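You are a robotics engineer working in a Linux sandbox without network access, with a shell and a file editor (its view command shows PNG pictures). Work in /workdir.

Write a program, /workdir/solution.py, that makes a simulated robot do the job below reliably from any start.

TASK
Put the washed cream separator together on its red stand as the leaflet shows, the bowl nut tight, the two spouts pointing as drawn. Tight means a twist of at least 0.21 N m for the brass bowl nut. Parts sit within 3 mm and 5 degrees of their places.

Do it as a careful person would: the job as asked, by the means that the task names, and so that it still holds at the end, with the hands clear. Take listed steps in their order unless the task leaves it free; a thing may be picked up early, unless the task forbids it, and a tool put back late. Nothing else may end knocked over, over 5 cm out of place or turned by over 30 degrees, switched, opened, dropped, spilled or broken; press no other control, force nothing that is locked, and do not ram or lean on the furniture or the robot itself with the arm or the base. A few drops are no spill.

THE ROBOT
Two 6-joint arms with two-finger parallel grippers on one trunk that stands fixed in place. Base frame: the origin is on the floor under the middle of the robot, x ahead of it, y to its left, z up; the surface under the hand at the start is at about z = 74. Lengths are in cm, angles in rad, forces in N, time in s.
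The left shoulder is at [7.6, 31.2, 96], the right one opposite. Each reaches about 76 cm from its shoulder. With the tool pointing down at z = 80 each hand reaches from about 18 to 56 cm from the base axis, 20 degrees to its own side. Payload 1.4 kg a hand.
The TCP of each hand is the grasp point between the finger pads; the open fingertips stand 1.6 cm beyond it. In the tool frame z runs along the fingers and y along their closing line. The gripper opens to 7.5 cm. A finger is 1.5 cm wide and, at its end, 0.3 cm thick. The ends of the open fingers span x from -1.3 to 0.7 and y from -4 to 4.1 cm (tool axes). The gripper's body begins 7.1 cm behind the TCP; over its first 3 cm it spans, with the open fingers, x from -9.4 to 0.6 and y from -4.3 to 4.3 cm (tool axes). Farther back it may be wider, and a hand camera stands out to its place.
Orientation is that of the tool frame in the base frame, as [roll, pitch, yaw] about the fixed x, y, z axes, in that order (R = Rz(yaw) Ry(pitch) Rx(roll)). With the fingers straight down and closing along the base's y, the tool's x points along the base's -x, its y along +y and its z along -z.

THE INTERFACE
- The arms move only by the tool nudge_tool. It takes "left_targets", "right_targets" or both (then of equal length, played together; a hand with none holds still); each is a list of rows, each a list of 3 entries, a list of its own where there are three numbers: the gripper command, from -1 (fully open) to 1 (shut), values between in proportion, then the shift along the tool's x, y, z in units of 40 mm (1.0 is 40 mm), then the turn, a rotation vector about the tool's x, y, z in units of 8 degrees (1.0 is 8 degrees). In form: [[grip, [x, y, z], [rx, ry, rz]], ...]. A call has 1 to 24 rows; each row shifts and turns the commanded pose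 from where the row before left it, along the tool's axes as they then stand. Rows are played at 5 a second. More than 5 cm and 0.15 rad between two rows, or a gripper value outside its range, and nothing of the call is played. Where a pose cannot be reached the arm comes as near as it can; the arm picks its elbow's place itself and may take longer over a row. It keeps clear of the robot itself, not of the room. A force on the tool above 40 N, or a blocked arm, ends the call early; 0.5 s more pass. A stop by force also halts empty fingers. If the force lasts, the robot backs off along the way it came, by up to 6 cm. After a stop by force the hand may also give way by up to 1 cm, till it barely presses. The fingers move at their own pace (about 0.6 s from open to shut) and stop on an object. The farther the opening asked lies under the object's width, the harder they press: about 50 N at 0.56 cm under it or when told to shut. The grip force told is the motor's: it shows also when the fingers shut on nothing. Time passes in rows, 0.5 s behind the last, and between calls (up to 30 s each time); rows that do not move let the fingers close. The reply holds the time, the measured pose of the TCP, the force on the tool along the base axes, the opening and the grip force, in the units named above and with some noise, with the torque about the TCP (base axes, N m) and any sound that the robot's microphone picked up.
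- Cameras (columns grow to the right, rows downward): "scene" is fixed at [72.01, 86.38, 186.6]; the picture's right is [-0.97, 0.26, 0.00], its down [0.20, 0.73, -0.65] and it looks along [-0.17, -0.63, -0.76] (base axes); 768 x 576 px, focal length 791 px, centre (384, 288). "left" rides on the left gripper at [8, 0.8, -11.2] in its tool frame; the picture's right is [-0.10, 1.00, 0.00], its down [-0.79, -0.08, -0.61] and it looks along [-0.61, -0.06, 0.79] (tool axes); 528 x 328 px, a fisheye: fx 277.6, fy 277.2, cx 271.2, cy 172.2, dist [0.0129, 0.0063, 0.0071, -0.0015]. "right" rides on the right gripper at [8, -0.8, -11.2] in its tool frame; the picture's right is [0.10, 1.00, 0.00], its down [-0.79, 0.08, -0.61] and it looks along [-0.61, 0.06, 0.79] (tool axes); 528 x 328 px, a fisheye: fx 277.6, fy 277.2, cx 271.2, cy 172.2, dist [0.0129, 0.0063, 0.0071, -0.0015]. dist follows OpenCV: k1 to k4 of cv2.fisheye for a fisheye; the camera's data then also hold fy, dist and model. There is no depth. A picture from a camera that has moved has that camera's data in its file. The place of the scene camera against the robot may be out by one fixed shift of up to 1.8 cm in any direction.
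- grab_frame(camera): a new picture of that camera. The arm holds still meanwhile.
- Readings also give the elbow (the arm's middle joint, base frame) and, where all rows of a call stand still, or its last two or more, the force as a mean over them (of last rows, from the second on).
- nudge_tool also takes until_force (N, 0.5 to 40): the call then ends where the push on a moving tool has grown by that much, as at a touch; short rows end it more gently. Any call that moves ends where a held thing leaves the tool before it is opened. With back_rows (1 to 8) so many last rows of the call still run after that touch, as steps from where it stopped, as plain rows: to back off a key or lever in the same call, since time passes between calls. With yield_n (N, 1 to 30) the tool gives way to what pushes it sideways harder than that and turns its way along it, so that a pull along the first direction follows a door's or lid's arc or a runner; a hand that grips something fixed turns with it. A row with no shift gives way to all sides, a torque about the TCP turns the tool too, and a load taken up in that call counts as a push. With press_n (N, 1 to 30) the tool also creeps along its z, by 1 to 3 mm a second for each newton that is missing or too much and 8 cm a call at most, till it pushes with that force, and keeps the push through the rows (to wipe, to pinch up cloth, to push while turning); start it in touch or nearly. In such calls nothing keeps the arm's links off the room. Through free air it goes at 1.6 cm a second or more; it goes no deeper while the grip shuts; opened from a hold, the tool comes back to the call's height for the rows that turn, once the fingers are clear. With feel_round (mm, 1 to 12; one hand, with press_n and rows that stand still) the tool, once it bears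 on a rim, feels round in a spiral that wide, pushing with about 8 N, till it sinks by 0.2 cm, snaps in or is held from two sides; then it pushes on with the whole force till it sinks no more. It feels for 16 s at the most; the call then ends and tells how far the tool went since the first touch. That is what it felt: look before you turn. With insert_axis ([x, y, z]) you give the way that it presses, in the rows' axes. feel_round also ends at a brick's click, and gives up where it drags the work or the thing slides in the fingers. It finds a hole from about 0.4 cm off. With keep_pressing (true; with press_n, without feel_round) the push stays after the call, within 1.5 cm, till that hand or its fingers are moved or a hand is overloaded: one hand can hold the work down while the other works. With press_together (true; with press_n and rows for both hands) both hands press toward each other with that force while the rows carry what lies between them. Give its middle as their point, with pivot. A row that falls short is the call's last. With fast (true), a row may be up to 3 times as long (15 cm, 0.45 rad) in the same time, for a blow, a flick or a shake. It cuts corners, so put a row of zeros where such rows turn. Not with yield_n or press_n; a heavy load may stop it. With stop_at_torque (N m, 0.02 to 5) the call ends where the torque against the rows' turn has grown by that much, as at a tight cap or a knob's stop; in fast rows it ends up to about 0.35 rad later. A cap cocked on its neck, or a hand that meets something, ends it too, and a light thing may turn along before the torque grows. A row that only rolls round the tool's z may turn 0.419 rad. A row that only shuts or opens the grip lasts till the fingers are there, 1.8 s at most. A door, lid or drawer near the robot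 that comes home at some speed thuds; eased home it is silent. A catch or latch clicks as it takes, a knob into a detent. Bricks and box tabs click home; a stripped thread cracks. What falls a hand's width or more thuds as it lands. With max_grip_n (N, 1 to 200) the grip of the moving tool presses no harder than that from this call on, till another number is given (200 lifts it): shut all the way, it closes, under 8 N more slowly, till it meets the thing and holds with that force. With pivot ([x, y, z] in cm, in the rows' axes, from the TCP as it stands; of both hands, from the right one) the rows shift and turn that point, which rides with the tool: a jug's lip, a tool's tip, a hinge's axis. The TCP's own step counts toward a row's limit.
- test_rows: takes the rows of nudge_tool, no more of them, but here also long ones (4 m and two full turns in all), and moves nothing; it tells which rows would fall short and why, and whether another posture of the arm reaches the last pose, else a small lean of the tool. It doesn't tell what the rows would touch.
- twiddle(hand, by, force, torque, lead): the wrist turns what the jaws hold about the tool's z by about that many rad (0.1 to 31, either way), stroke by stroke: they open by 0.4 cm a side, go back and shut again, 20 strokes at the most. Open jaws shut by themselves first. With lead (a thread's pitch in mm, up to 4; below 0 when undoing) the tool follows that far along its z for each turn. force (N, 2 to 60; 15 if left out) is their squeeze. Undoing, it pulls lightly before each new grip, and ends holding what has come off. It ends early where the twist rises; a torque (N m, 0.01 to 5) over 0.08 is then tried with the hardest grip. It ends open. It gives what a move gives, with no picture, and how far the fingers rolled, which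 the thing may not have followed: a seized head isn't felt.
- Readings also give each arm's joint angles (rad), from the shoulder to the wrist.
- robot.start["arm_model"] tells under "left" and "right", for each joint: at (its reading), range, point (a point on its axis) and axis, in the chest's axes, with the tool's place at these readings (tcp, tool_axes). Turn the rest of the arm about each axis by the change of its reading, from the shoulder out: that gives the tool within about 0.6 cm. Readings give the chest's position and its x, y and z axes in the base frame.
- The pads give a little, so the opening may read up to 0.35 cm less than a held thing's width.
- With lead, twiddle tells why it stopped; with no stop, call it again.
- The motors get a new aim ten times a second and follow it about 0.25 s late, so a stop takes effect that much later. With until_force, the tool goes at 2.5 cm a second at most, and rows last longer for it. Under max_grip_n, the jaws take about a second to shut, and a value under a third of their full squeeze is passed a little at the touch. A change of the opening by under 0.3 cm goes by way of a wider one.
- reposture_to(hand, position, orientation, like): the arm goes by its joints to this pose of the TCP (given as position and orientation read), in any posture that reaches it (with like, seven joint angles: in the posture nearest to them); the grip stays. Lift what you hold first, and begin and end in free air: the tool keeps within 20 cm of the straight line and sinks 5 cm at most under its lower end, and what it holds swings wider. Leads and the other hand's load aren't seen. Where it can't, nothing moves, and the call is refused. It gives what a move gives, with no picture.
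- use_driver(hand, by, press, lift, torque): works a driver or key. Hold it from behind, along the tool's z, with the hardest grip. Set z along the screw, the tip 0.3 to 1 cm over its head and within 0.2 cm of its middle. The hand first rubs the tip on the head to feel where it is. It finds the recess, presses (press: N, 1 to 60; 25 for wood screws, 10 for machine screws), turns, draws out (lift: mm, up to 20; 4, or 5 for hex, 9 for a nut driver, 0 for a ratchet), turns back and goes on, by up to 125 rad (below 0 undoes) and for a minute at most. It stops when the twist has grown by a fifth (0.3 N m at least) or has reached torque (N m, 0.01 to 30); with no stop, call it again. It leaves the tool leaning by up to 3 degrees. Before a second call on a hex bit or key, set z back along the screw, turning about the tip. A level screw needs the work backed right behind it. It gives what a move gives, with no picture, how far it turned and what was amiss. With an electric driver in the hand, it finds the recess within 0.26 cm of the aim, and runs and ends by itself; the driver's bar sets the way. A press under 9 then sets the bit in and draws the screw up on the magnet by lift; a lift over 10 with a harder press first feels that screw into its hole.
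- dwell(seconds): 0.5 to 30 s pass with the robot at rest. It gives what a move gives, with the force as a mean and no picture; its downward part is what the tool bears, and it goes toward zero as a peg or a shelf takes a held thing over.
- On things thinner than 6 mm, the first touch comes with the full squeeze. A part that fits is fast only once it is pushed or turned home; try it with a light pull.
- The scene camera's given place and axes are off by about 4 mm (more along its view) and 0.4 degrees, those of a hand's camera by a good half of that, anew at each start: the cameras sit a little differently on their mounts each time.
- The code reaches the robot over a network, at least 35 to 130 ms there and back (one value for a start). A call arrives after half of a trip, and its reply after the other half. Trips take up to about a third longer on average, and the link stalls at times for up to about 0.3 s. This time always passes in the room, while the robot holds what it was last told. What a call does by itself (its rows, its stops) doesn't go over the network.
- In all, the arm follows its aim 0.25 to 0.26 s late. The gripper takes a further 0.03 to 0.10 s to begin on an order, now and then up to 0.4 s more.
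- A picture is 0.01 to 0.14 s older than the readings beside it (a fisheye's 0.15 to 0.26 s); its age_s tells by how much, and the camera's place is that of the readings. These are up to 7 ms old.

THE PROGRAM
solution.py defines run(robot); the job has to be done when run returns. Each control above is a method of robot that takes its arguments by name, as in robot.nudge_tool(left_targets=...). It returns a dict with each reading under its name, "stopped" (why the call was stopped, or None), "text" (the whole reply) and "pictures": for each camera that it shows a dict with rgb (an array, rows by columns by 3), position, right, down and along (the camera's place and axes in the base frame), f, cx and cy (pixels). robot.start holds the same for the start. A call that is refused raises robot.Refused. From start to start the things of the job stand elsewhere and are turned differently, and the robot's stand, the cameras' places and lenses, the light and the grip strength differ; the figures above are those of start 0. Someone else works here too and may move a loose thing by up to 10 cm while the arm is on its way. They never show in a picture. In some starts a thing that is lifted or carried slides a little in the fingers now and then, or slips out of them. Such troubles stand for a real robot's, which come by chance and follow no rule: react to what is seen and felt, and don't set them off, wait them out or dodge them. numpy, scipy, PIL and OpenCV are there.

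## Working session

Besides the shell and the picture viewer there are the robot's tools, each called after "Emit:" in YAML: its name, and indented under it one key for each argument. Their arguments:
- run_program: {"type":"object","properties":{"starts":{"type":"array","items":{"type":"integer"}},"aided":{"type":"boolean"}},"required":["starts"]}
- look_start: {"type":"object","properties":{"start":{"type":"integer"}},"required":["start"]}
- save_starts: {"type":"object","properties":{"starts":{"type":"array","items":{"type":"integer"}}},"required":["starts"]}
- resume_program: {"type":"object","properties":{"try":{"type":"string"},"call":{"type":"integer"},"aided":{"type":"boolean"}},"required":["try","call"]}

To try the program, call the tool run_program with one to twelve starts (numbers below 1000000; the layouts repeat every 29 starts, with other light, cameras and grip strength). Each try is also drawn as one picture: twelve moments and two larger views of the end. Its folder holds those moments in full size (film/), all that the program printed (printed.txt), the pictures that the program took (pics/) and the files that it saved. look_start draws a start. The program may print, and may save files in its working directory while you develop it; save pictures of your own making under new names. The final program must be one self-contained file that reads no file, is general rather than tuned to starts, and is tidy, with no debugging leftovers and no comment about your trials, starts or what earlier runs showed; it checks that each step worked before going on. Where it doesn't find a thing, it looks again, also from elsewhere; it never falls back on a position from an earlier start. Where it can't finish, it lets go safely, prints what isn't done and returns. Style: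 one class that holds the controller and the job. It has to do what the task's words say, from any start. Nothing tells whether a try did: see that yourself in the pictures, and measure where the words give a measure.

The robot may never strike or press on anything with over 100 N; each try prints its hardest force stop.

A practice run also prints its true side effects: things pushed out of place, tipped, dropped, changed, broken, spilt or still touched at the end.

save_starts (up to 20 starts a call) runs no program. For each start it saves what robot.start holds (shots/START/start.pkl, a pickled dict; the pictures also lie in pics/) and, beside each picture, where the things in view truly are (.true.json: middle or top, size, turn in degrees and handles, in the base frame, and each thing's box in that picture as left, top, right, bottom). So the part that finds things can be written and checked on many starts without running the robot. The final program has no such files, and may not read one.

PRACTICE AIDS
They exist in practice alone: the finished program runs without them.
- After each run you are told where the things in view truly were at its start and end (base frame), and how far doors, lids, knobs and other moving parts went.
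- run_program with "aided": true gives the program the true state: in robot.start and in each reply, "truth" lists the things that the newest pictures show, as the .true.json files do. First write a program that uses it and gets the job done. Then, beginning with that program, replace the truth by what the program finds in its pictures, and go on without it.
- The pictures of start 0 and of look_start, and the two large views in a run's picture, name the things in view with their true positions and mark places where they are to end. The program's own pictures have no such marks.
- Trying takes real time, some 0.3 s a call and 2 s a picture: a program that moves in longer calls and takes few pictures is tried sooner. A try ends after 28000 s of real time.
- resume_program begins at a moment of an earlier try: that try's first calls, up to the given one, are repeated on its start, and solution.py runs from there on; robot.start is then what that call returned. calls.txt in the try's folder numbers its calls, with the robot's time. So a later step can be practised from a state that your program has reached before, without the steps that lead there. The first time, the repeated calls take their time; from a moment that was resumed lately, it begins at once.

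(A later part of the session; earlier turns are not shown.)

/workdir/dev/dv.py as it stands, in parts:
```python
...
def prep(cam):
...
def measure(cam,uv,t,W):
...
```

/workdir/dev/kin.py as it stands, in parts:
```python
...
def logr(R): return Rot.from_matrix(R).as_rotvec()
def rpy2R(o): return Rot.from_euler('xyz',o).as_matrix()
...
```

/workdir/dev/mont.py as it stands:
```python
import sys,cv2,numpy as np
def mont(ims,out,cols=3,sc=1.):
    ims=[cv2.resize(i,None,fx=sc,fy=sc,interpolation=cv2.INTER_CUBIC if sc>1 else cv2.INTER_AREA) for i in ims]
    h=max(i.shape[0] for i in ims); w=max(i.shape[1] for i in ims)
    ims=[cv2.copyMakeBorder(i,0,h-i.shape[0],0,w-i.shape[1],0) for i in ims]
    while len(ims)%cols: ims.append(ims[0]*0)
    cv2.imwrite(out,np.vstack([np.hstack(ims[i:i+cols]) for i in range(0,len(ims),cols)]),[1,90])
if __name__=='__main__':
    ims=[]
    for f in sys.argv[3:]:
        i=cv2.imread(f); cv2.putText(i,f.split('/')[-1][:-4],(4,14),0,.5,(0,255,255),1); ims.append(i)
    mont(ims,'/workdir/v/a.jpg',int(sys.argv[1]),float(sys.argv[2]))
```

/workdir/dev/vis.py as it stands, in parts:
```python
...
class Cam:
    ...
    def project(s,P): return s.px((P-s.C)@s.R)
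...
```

View /workdir/v/a.jpg

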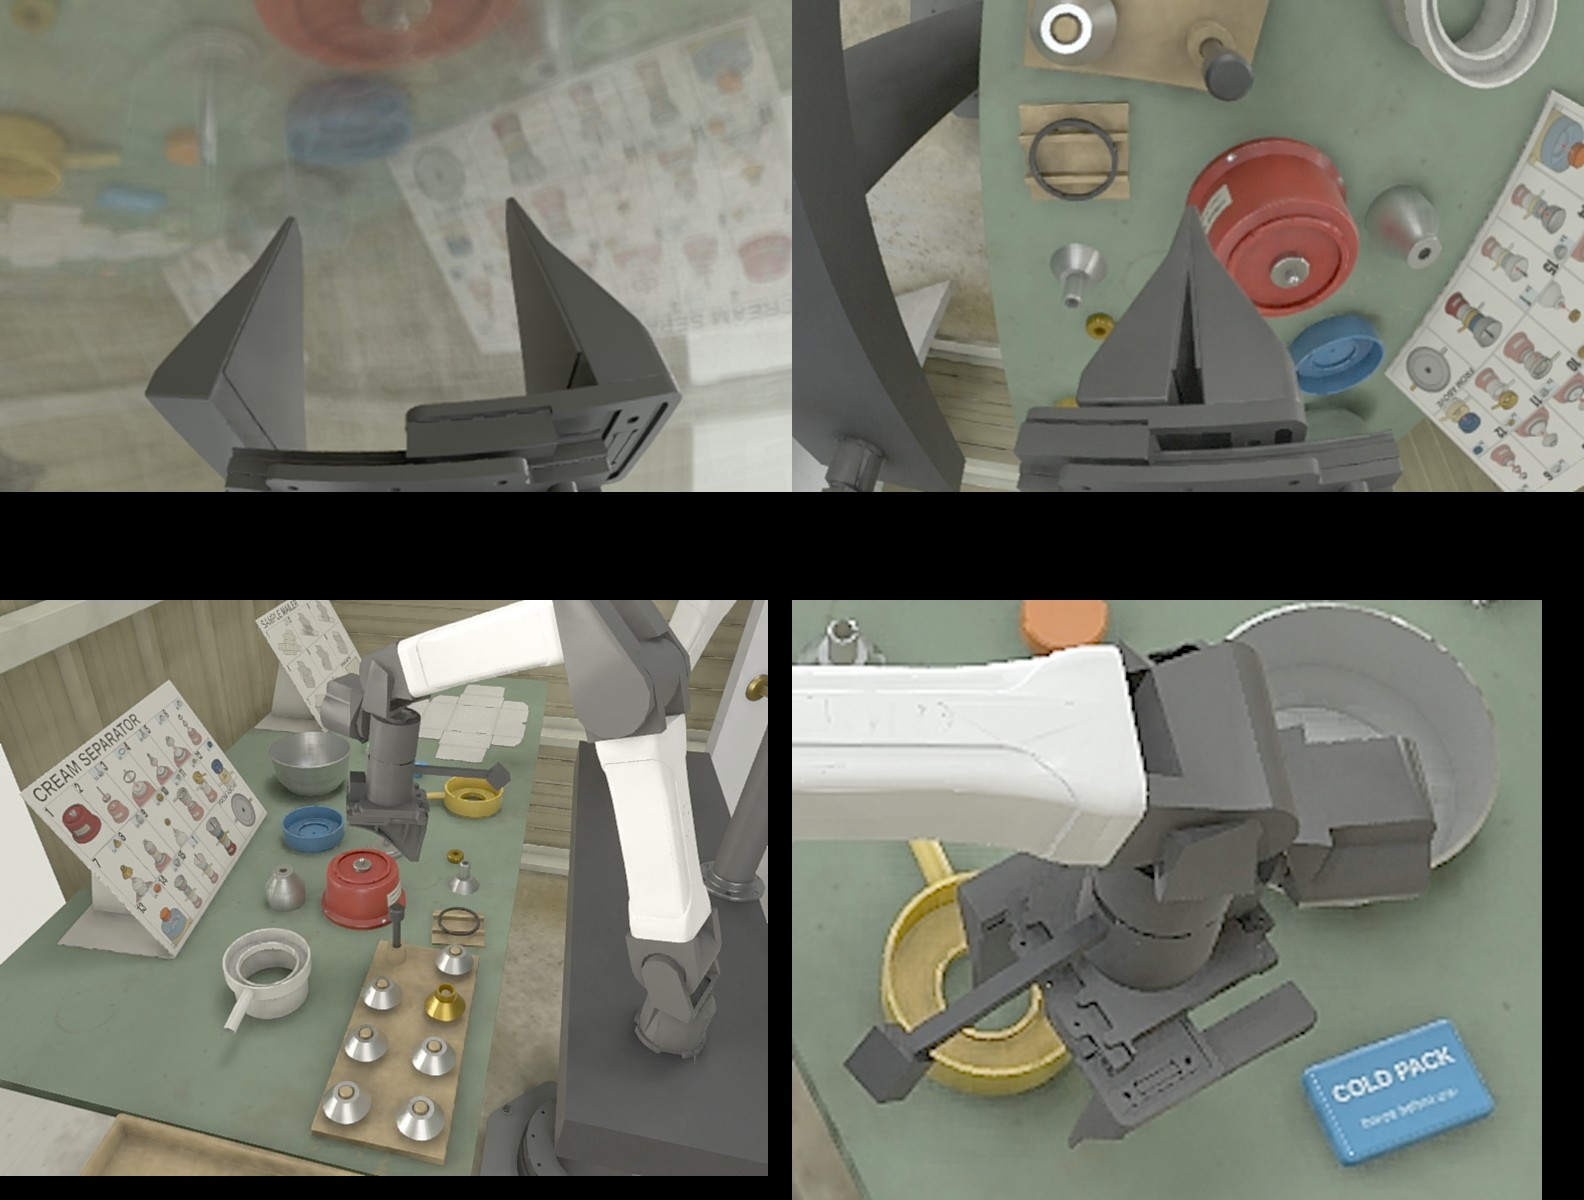

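```bash
cd /workdir/runs/006_start9/pics; python3 -c "
import sys,glob; sys.path.insert(0,'/workdir/dev')
from mont import *
mont([(255*(cv2.imread(f)[::-1,::-1]/255.)**.55).astype(np.uint8) for f in sorted(glob.glob('*right.png'))[1:7]],'/workdir/v/a.jpg',3)"
```

```text
(no output)
```

View /workdir/v/a.jpg

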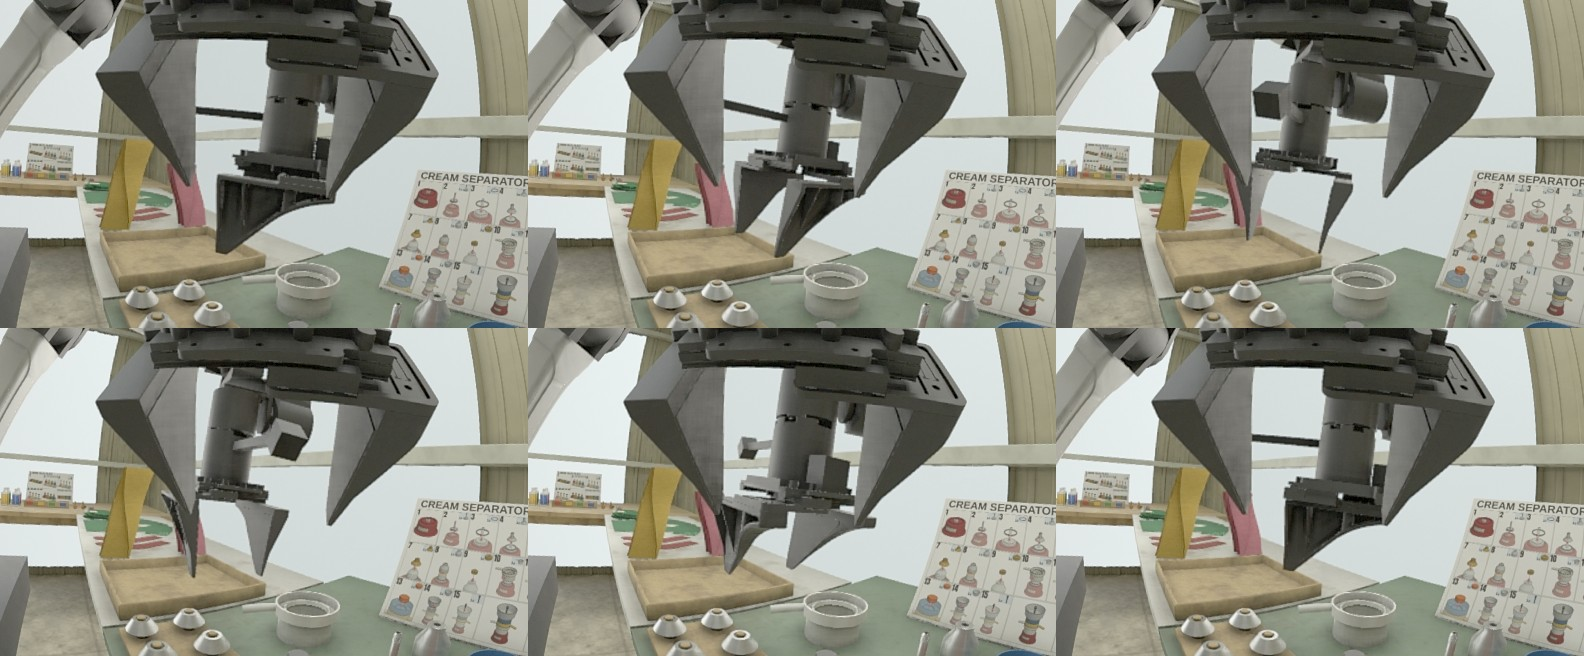

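```bash
cd /workdir/dev; cat > t8.py <<'E'
from dv import *
log=pickle.load(open('../runs/006_start9/log.pkl','rb'))
g=lambda a:(255*(a[...,::-1]/255.)**.5).astype(np.uint8)
def rect(c,p,R,f,u,v,sc=36):
    a,b=np.meshgrid(np.arange(u[0],u[1],1/sc),np.arange(v[0],v[1],1/sc)); P=f(a,b)@R.T+p
    im=g(cv2.remap(c.rgb,c.project(P).astype(np.float32),None,2))
    for x in range(u[0],u[1]):
        for z in range(v[0],v[1]): cv2.circle(im,((x-u[0])*sc,(z-v[0])*sc),3 if x==0 and z==0 else 1,(0,0,255),-1)
    return im
ims=[]
for i,f,u in ((17,lambda a,b:np.stack([a,0*a,b],-1),(-11,3)),(10,lambda a,b:np.stack([0*a+.7,a,b],-1),(-7,7))):
    r=log[i-1][2]; ims.append(rect(Cam(log[i][2]['pictures']['right']),np.array(r['left_position']),rpy2R(r['left_orientation']),f,u,(-13,4)))
r=log[0][2]; c=Cam(log[6][2]['pictures']['right']); r=log[5][2]
ims.append(rect(c,np.array(r['right_position']),rpy2R(r['right_orientation']),lambda a,b:np.stack([a,0*a+3.75,b],-1),(-11,3),(-13,4)))
mont(ims,'../v/a.jpg',3)
E
python3 t8.py
```

```text
(no output)
```

View /workdir/v/a.jpg

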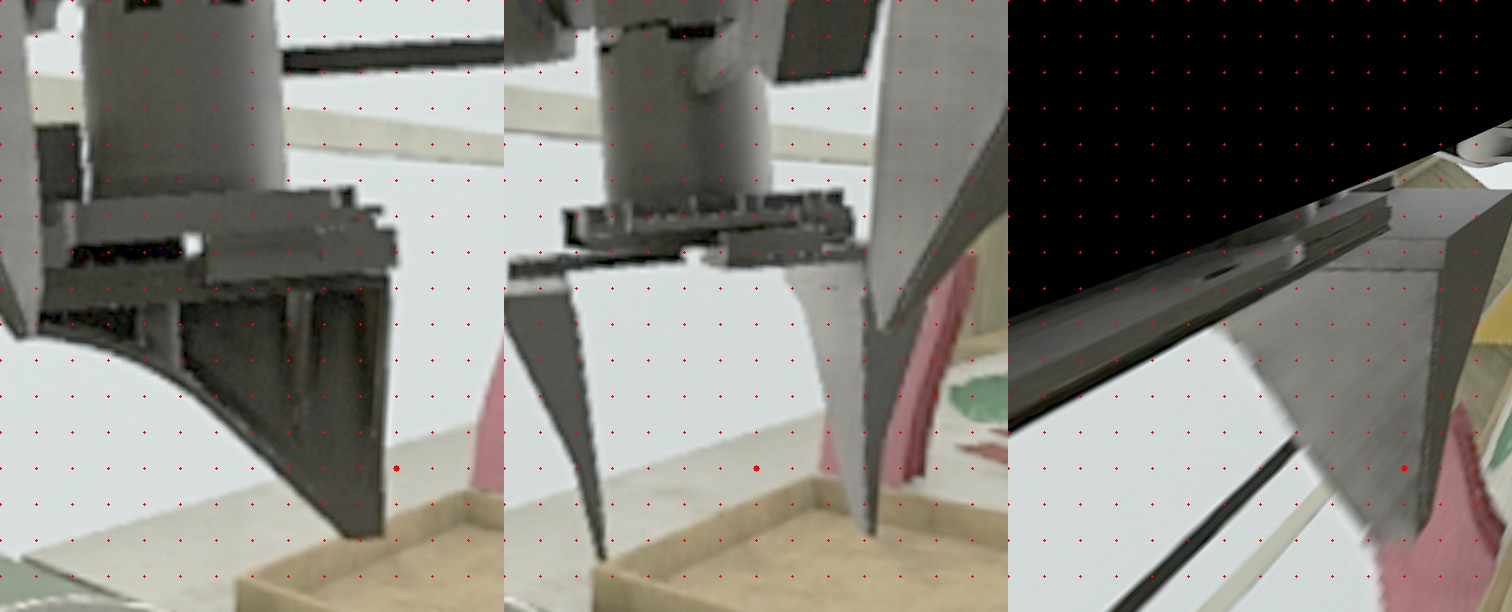

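```bash
cd /workdir/dev; cat > t9.py <<'E'
from dv import *
np.set_printoptions(suppress=True,linewidth=200,precision=3)
cams=[]
for s in range(40):
    d=pickle.load(open(f'../shots/{s}/start.pkl','rb'))
    for h in ('left','right'):
        c=Cam(d['pictures'][h]); p=np.array(d[h+'_position']); R=rpy2R(d[h+'_orientation']); c.C=R.T@(c.C-p); c.R=R.T@c.R; c.side=h; c.wd=d[h+'_width']; prep(c); cams.append(c)
for h in ('left','right'):
    print(np.mean([c.C for c in cams if c.side==h],0),np.std([c.C for c in cams if c.side==h],0),np.degrees(np.std([logr(c.R@cams[h=='right'].R.T) for c in cams if c.side==h],0)))
# outline of one finger: (x, outward, z); slope on the inner face, ridge on the camera side
F=np.array([(-4.2,0,-2.2),(-2.3,0,-.3),(-.45,0,1.55),(.6,.3,1.55),(.65,.55,-.3),(.7,.85,-1.5),(.75,1.5,-3.3),(.8,2.1,-4.8)],float)
SEG=[(0,1),(1,2),(3,4),(4,5),(5,6),(6,7),(2,3)]
def pts(F,w):
    I=[];J=[];U=[];S=[]
    for i,j in SEG:
        n=int(np.linalg.norm(F[i]-F[j])/.15) if (i,j)!=(2,3) else 3
        for sg in (-1,1): I+=[i]*n;J+=[j]*n;U+=list((np.arange(n)+.5)/n);S+=[sg]*n
    I,J,U,S=map(np.array,(I,J,U,S)); P=F[I]*(1-U[:,None])+F[J]*U[:,None]; T=F[J]-F[I]; P[:,1]=(P[:,1]+w/2)*S; T[:,1]*=S
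    return I,J,U,S,P,T
for c in cams:
    c.C0=c.C.copy(); c.R0=c.R.copy(); I,J,U,S,P,T=pts(F,c.wd); uv=c.project(P); t=c.project(P+.01*T)-uv; b=np.round((np.arctan2(t[:,1],t[:,0])+np.pi/2)/(np.pi/8)).astype(int)%8
    g=np.arange(-.7,.71,.07); D=np.array([(a,e,z) for a in g for e in g for z in g[1::3]])@c.R.T
    uv=np.round(c.project(P-D[:,None])).astype(int); sc=c.O[b,uv[...,1].clip(0,327),uv[...,0].clip(0,527)].mean(1); c.C=c.C+D[sc.argmax()]
for W in (5,4,3,3,2,2,2,2):
    N=3*len(cams)+24; H=np.zeros((N,N)); g=np.zeros(N); med=[]
    for k,c in enumerate(cams):
        I,J,U,S,P,T=pts(F,c.wd); uv=c.project(P); t=c.project(P+.01*T)-uv; t/=np.linalg.norm(t,axis=1)[:,None]; n,d,w=measure(c,uv,t,W); med.append(np.median(abs(d))); w=w/(1+(d/(W*.25))**2)
        G=np.stack([((c.project(P+e*.01)-uv)*n).sum(1)/.01 for e in np.eye(3)],1); A=np.zeros((len(I),N)); A[:,3*k:3*k+3]=-G; G[:,1]*=S; a=np.arange(len(I))
        for m in range(3): A[a,N-24+3*I+m]+=G[:,m]*(1-U); A[a,N-24+3*J+m]+=G[:,m]*U
        H+=A.T@(A*w[:,None]); g+=A.T@(w*d); H[3*k:3*k+3,3*k:3*k+3]+=np.eye(3)/.2**2; g[3*k:3*k+3]+=(c.C0-c.C)/.2**2
    pr=np.array([(10,1e8,1e8)]*2+[(1e3,1e8,1e3),(1e8,10,1e3)]+[(1e8,10,1e8)]*4).ravel(); H[N-24:,N-24:]+=np.diag(pr); x=np.linalg.solve(H,g); F=F+x[-24:].reshape(-1,3)
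    for k,c in enumerate(cams): c.C=c.C+x[3*k:3*k+3]
print(F,np.median(med),np.max(med)); D=np.array([c.R.T@(c.C-c.C0) for c in cams]); print(D[::2].mean(0),D[1::2].mean(0),D.std(0),abs(D).max(0),D[10:12])
ims=[]
for c in cams[10:12]:
    im=cv2.resize((255*(c.rgb[...,::-1]/255.)**.6).astype(np.uint8),None,fx=2,fy=2,interpolation=2)
    for u in (c.project(pts(F,c.wd)[4])+.5)*2-.5: cv2.circle(im,tuple(np.round(u).astype(int)),1,(0,0,255),-1)
    ims.append(im[220:600,160:940])
mont(ims,'../v/a.jpg',2)
E
time python3 t9.py
```

```text
[  7.963   0.767 -11.265] [0.054 0.052 0.02 ] [0.073 0.063 0.049]
[  7.944  -0.771 -11.175] [0.029 0.034 0.015] [0.053 0.067 0.047]
[[-3.176  0.    -2.2  ]
 [-2.018 -0.    -0.3  ]
 [-0.318 -0.     1.652]
 [ 0.6    0.312  0.978]
 [ 0.65   0.49  -0.3  ]
 [ 0.7    0.681 -1.5  ]
 [ 0.75   1.386 -3.3  ]
 [ 0.8    1.954 -4.8  ]] 0.15923398360610008 0.43126622028648853
[ 0.015  0.021 -0.027] [ 0.008  0.057 -0.056] [0.16  0.124 0.237] [0.384 0.273 0.687] [[ 0.218 -0.091  0.146]
 [-0.046 -0.11   0.088]]
real	0m36.298s
user	0m29.112s
sys	0m9.671s
```

View /workdir/v/a.jpg

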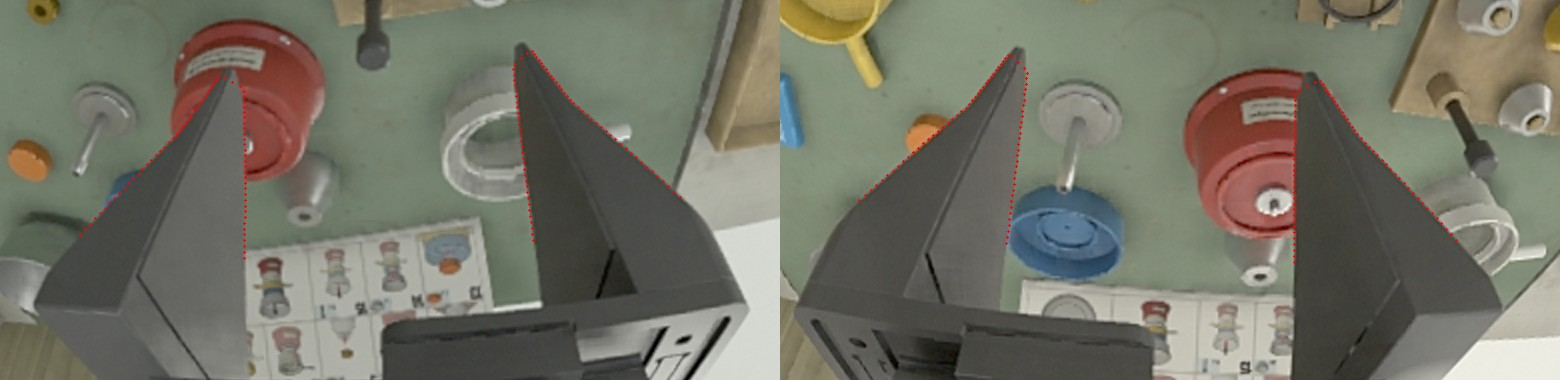

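```bash
cd /workdir; ls; ls dev runs; cat dev/kin.py; cat dev/xbase.py
```

```text
dev
leaf.py
pics
runs
shots
solution.py
start0
tab.py
v
dev:
V1.pkl
V2.pkl
V3.pkl
V4.pkl
dv.py
e1.py
e2.py
e3.py
kin.py
models0.py
mont.py
t1.py
t2.py
t3.py
t4.py
t5.py
t6.py
t7.py
t8.py
t9.py
vis.py
xbase.py

runs:
003_start5
004_start5
005_start5
006_start5
006_start7
006_start9
import numpy as np
from scipy.spatial.transform import Rotation as Rot
UP=np.array([0,0,1.])
def rotv(v): return Rot.from_rotvec(np.asarray(v,float)).as_matrix()
def logr(R): return Rot.from_matrix(R).as_rotvec()
def rpy2R(o): return Rot.from_euler('xyz',o).as_matrix()
def R2rpy(R): return Rot.from_matrix(R).as_euler('xyz')
def unit(v): v=np.asarray(v,float); return v/np.linalg.norm(v)
def rz(a): return rotv([0,0,a])
DOWN=np.diag([-1.,1,-1])
def toolR(az,tilt,roll=0.):
    """fingers lean outward along azimuth az by tilt; roll about the fingers"""
    return rz(az)@rotv([0,-tilt,0])@DOWN@rz(roll)
def fk_model(m,q,chest=np.array([0,0,96.])):
    R=np.eye(3); t=np.zeros(3)
    for j in range(7):
        a=np.array(m['axis'][j]); 
        if not a.any(): continue
        p=np.array(m['point'][j]); Q=rotv(unit(a)*(q[j]-m['at'][j]))
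        t=t+R@(p-Q@p); R=R@Q
    return R@np.array(m['tcp'])+t+chest, R@np.array(m['tool_axes']).T
L1,L2,E0,L3,L4,OX=26.4,25.23,0.2402,7.38,16.64,4.42
def ik(side,p,R):
    s=1 if side=='left' else -1
    w=p-OX*R[:,0]-L4*R[:,2]-np.array([6,30*s,96.])
    az=np.arctan2(w[1],w[0]); Rl=rz(-az)@R
    z=Rl[:,2]; sw=np.arcsin(z[1]); pitch=np.arctan2(z[0],z[2])%(2*np.pi)
    if pitch>5: pitch-=2*np.pi
    r=np.hypot(w[0],w[1])-2-L3*np.sin(pitch); h=w[2]-L3*np.cos(pitch)
    d=np.hypot(r,h); c=(d*d-L1*L1-L2*L2)/(2*L1*L2)
    e=np.arccos(np.clip(c,-1,1)); q2=np.arctan2(r,h)-np.arctan2(L2*np.sin(e),L1+L2*np.cos(e))
    q4=e+E0; q5=pitch-q2-q4
    x0=np.array([np.cos(pitch),0,-np.sin(pitch)]); y0=np.cross(z,x0)
    roll=np.arctan2(Rl[:,0]@y0,Rl[:,0]@x0)
    return np.array([-s*az,q2,0,q4,q5,np.pi/2+s*sw,-s*roll]), L1+L2-d
import pickle,time
class X:
    def __init__(s,robot):
        s.r=robot; s.last=robot.start; s.log=[('start',{},robot.start)]
        s.cmd={h:s.pose(h) for h in ('left','right')}; s.grip={'left':-1.,'right':-1.}
    def pose(s,h): return np.array(s.last[h+'_position']),rpy2R(s.last[h+'_orientation'])
    def call(s,name,**k):
        t=time.time(); r=getattr(s.r,name)(**k)
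        if 'left_position' in r: s.last=r
        s.log.append((name,dict(k,cmd=dict(s.cmd)),r)); s.dt=time.time()-t
        return r
    def rows(s,h,p,R,step=4.0,ang=.13,grip=None):
        p0,R0=s.cmd[h]; w=logr(R0.T@R); g=s.grip[h] if grip is None else grip
        n=int(max(1,np.ceil(np.linalg.norm(p-p0)/step),np.ceil(np.linalg.norm(w)/ang)))
        out=[]
        for i in range(n):
            Ri=R0@rotv(w*i/n); out.append([g,(Ri.T@(p-p0)/n/4).tolist(),(np.degrees(w/n)/8).tolist()])
        return out
    def go(s,h,p,R,step=4.0,ang=.13,still=0,say=True,**k):
        p=np.array(p,float); rows=s.rows(h,p,R,step,ang)+[[s.grip[h],[0,0,0],[0,0,0]]]*still
        s.cmd[h]=(p,R)
        for i in range(0,len(rows),24): r=s.call('nudge_tool',**{h+'_targets':rows[i:i+24]},**k)
        if say: s.say(h,'go')
        return r
    def say(s,h,tag):
        p,R=s.cmd[h]; pm,Rm=s.pose(h); r=s.last
        print(len(s.log)-1,tag,h,'t',r['time_s'],'cmd',p.round(2),'err',(pm-p).round(2),np.degrees(logr(Rm@R.T)).round(1),'F',r[h+'_wrist_force'],'T',r[h+'_ft_torque'],'w',r[h+'_width'],r[h+'_grip_force'],'stop',r['stopped'],'pics',list(r.get('pictures',{})),round(s.dt,2))
    def setgrip(s,h,g,**k):
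        s.grip[h]=g; r=s.call('nudge_tool',**{h+'_targets':[[g,[0,0,0],[0,0,0]]]},**k); s.say(h,'grip'); return r
    def pic(s,c):
        r=s.call('grab_frame',camera=c); print(len(s.log)-1,'pic',c,round(s.dt,2)); return r['pictures'][c]
    def save(s): pickle.dump(s.log,open('log.pkl','wb'))
    def view(s,h,target,tilt,dist,roll=0,daz=0):
        sh=np.array([6,30 if h=='left' else -30]); t=np.array(target,float); az=np.arctan2(*(t[:2]-sh)[::-1])+np.radians(daz)
        R=toolR(az,np.radians(tilt),np.radians(roll))
        p=t-R@(np.array([8,0,-11.2])+dist*np.array([-.61,0,.79]))
        q,m=ik(h,p,R); print('view',p.round(1),q.round(2),round(m,1))
        return p,R
    def polar(s,h,az,r,z,tilt=0,roll=0):
        sg=1 if h=='left' else -1; a=np.radians(az)*sg
        return np.array([6+r*np.cos(a),30*sg+r*np.sin(a),z]),toolR(a,np.radians(tilt),np.radians(roll))
    def park(s,h): s.go(h,*s.polar(h,35,26,102),say=False)
    def hop(s,h,p,R,z=90,**k):
        p0,R0=s.cmd[h]; rows=[]
        for a,b in ((np.r_[p0[:2],max(z,p0[2])],R0),(np.r_[p[:2],max(z,p[2])],R),(p,R)):
            if np.linalg.norm(a-s.cmd[h][0])>.01: rows+=s.rows(h,a,b); s.cmd[h]=(a,b)
        rows+=[[s.grip[h],[0,0,0],[0,0,0]]]
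        for i in range(0,len(rows),24): r=s.call('nudge_tool',**{h+'_targets':rows[i:i+24]},**k)
        s.say(h,'hop')
        if 'reach' in r['text'] or 'leant' in r['text']: print(r['text'])
    def at(s,h,p,tilt,daz=0,roll=0):
        sh=np.array([6,30 if h=='left' else -30]); p=np.array(p,float); az=np.arctan2(*(p[:2]-sh)[::-1])+np.radians(daz)
        R=toolR(az,np.radians(tilt),np.radians(roll)); q,m=ik(h,p,R)
        assert m>0.1 and abs(q[4])<1.53,(h,p,tilt,q,m)
        return p,R
```

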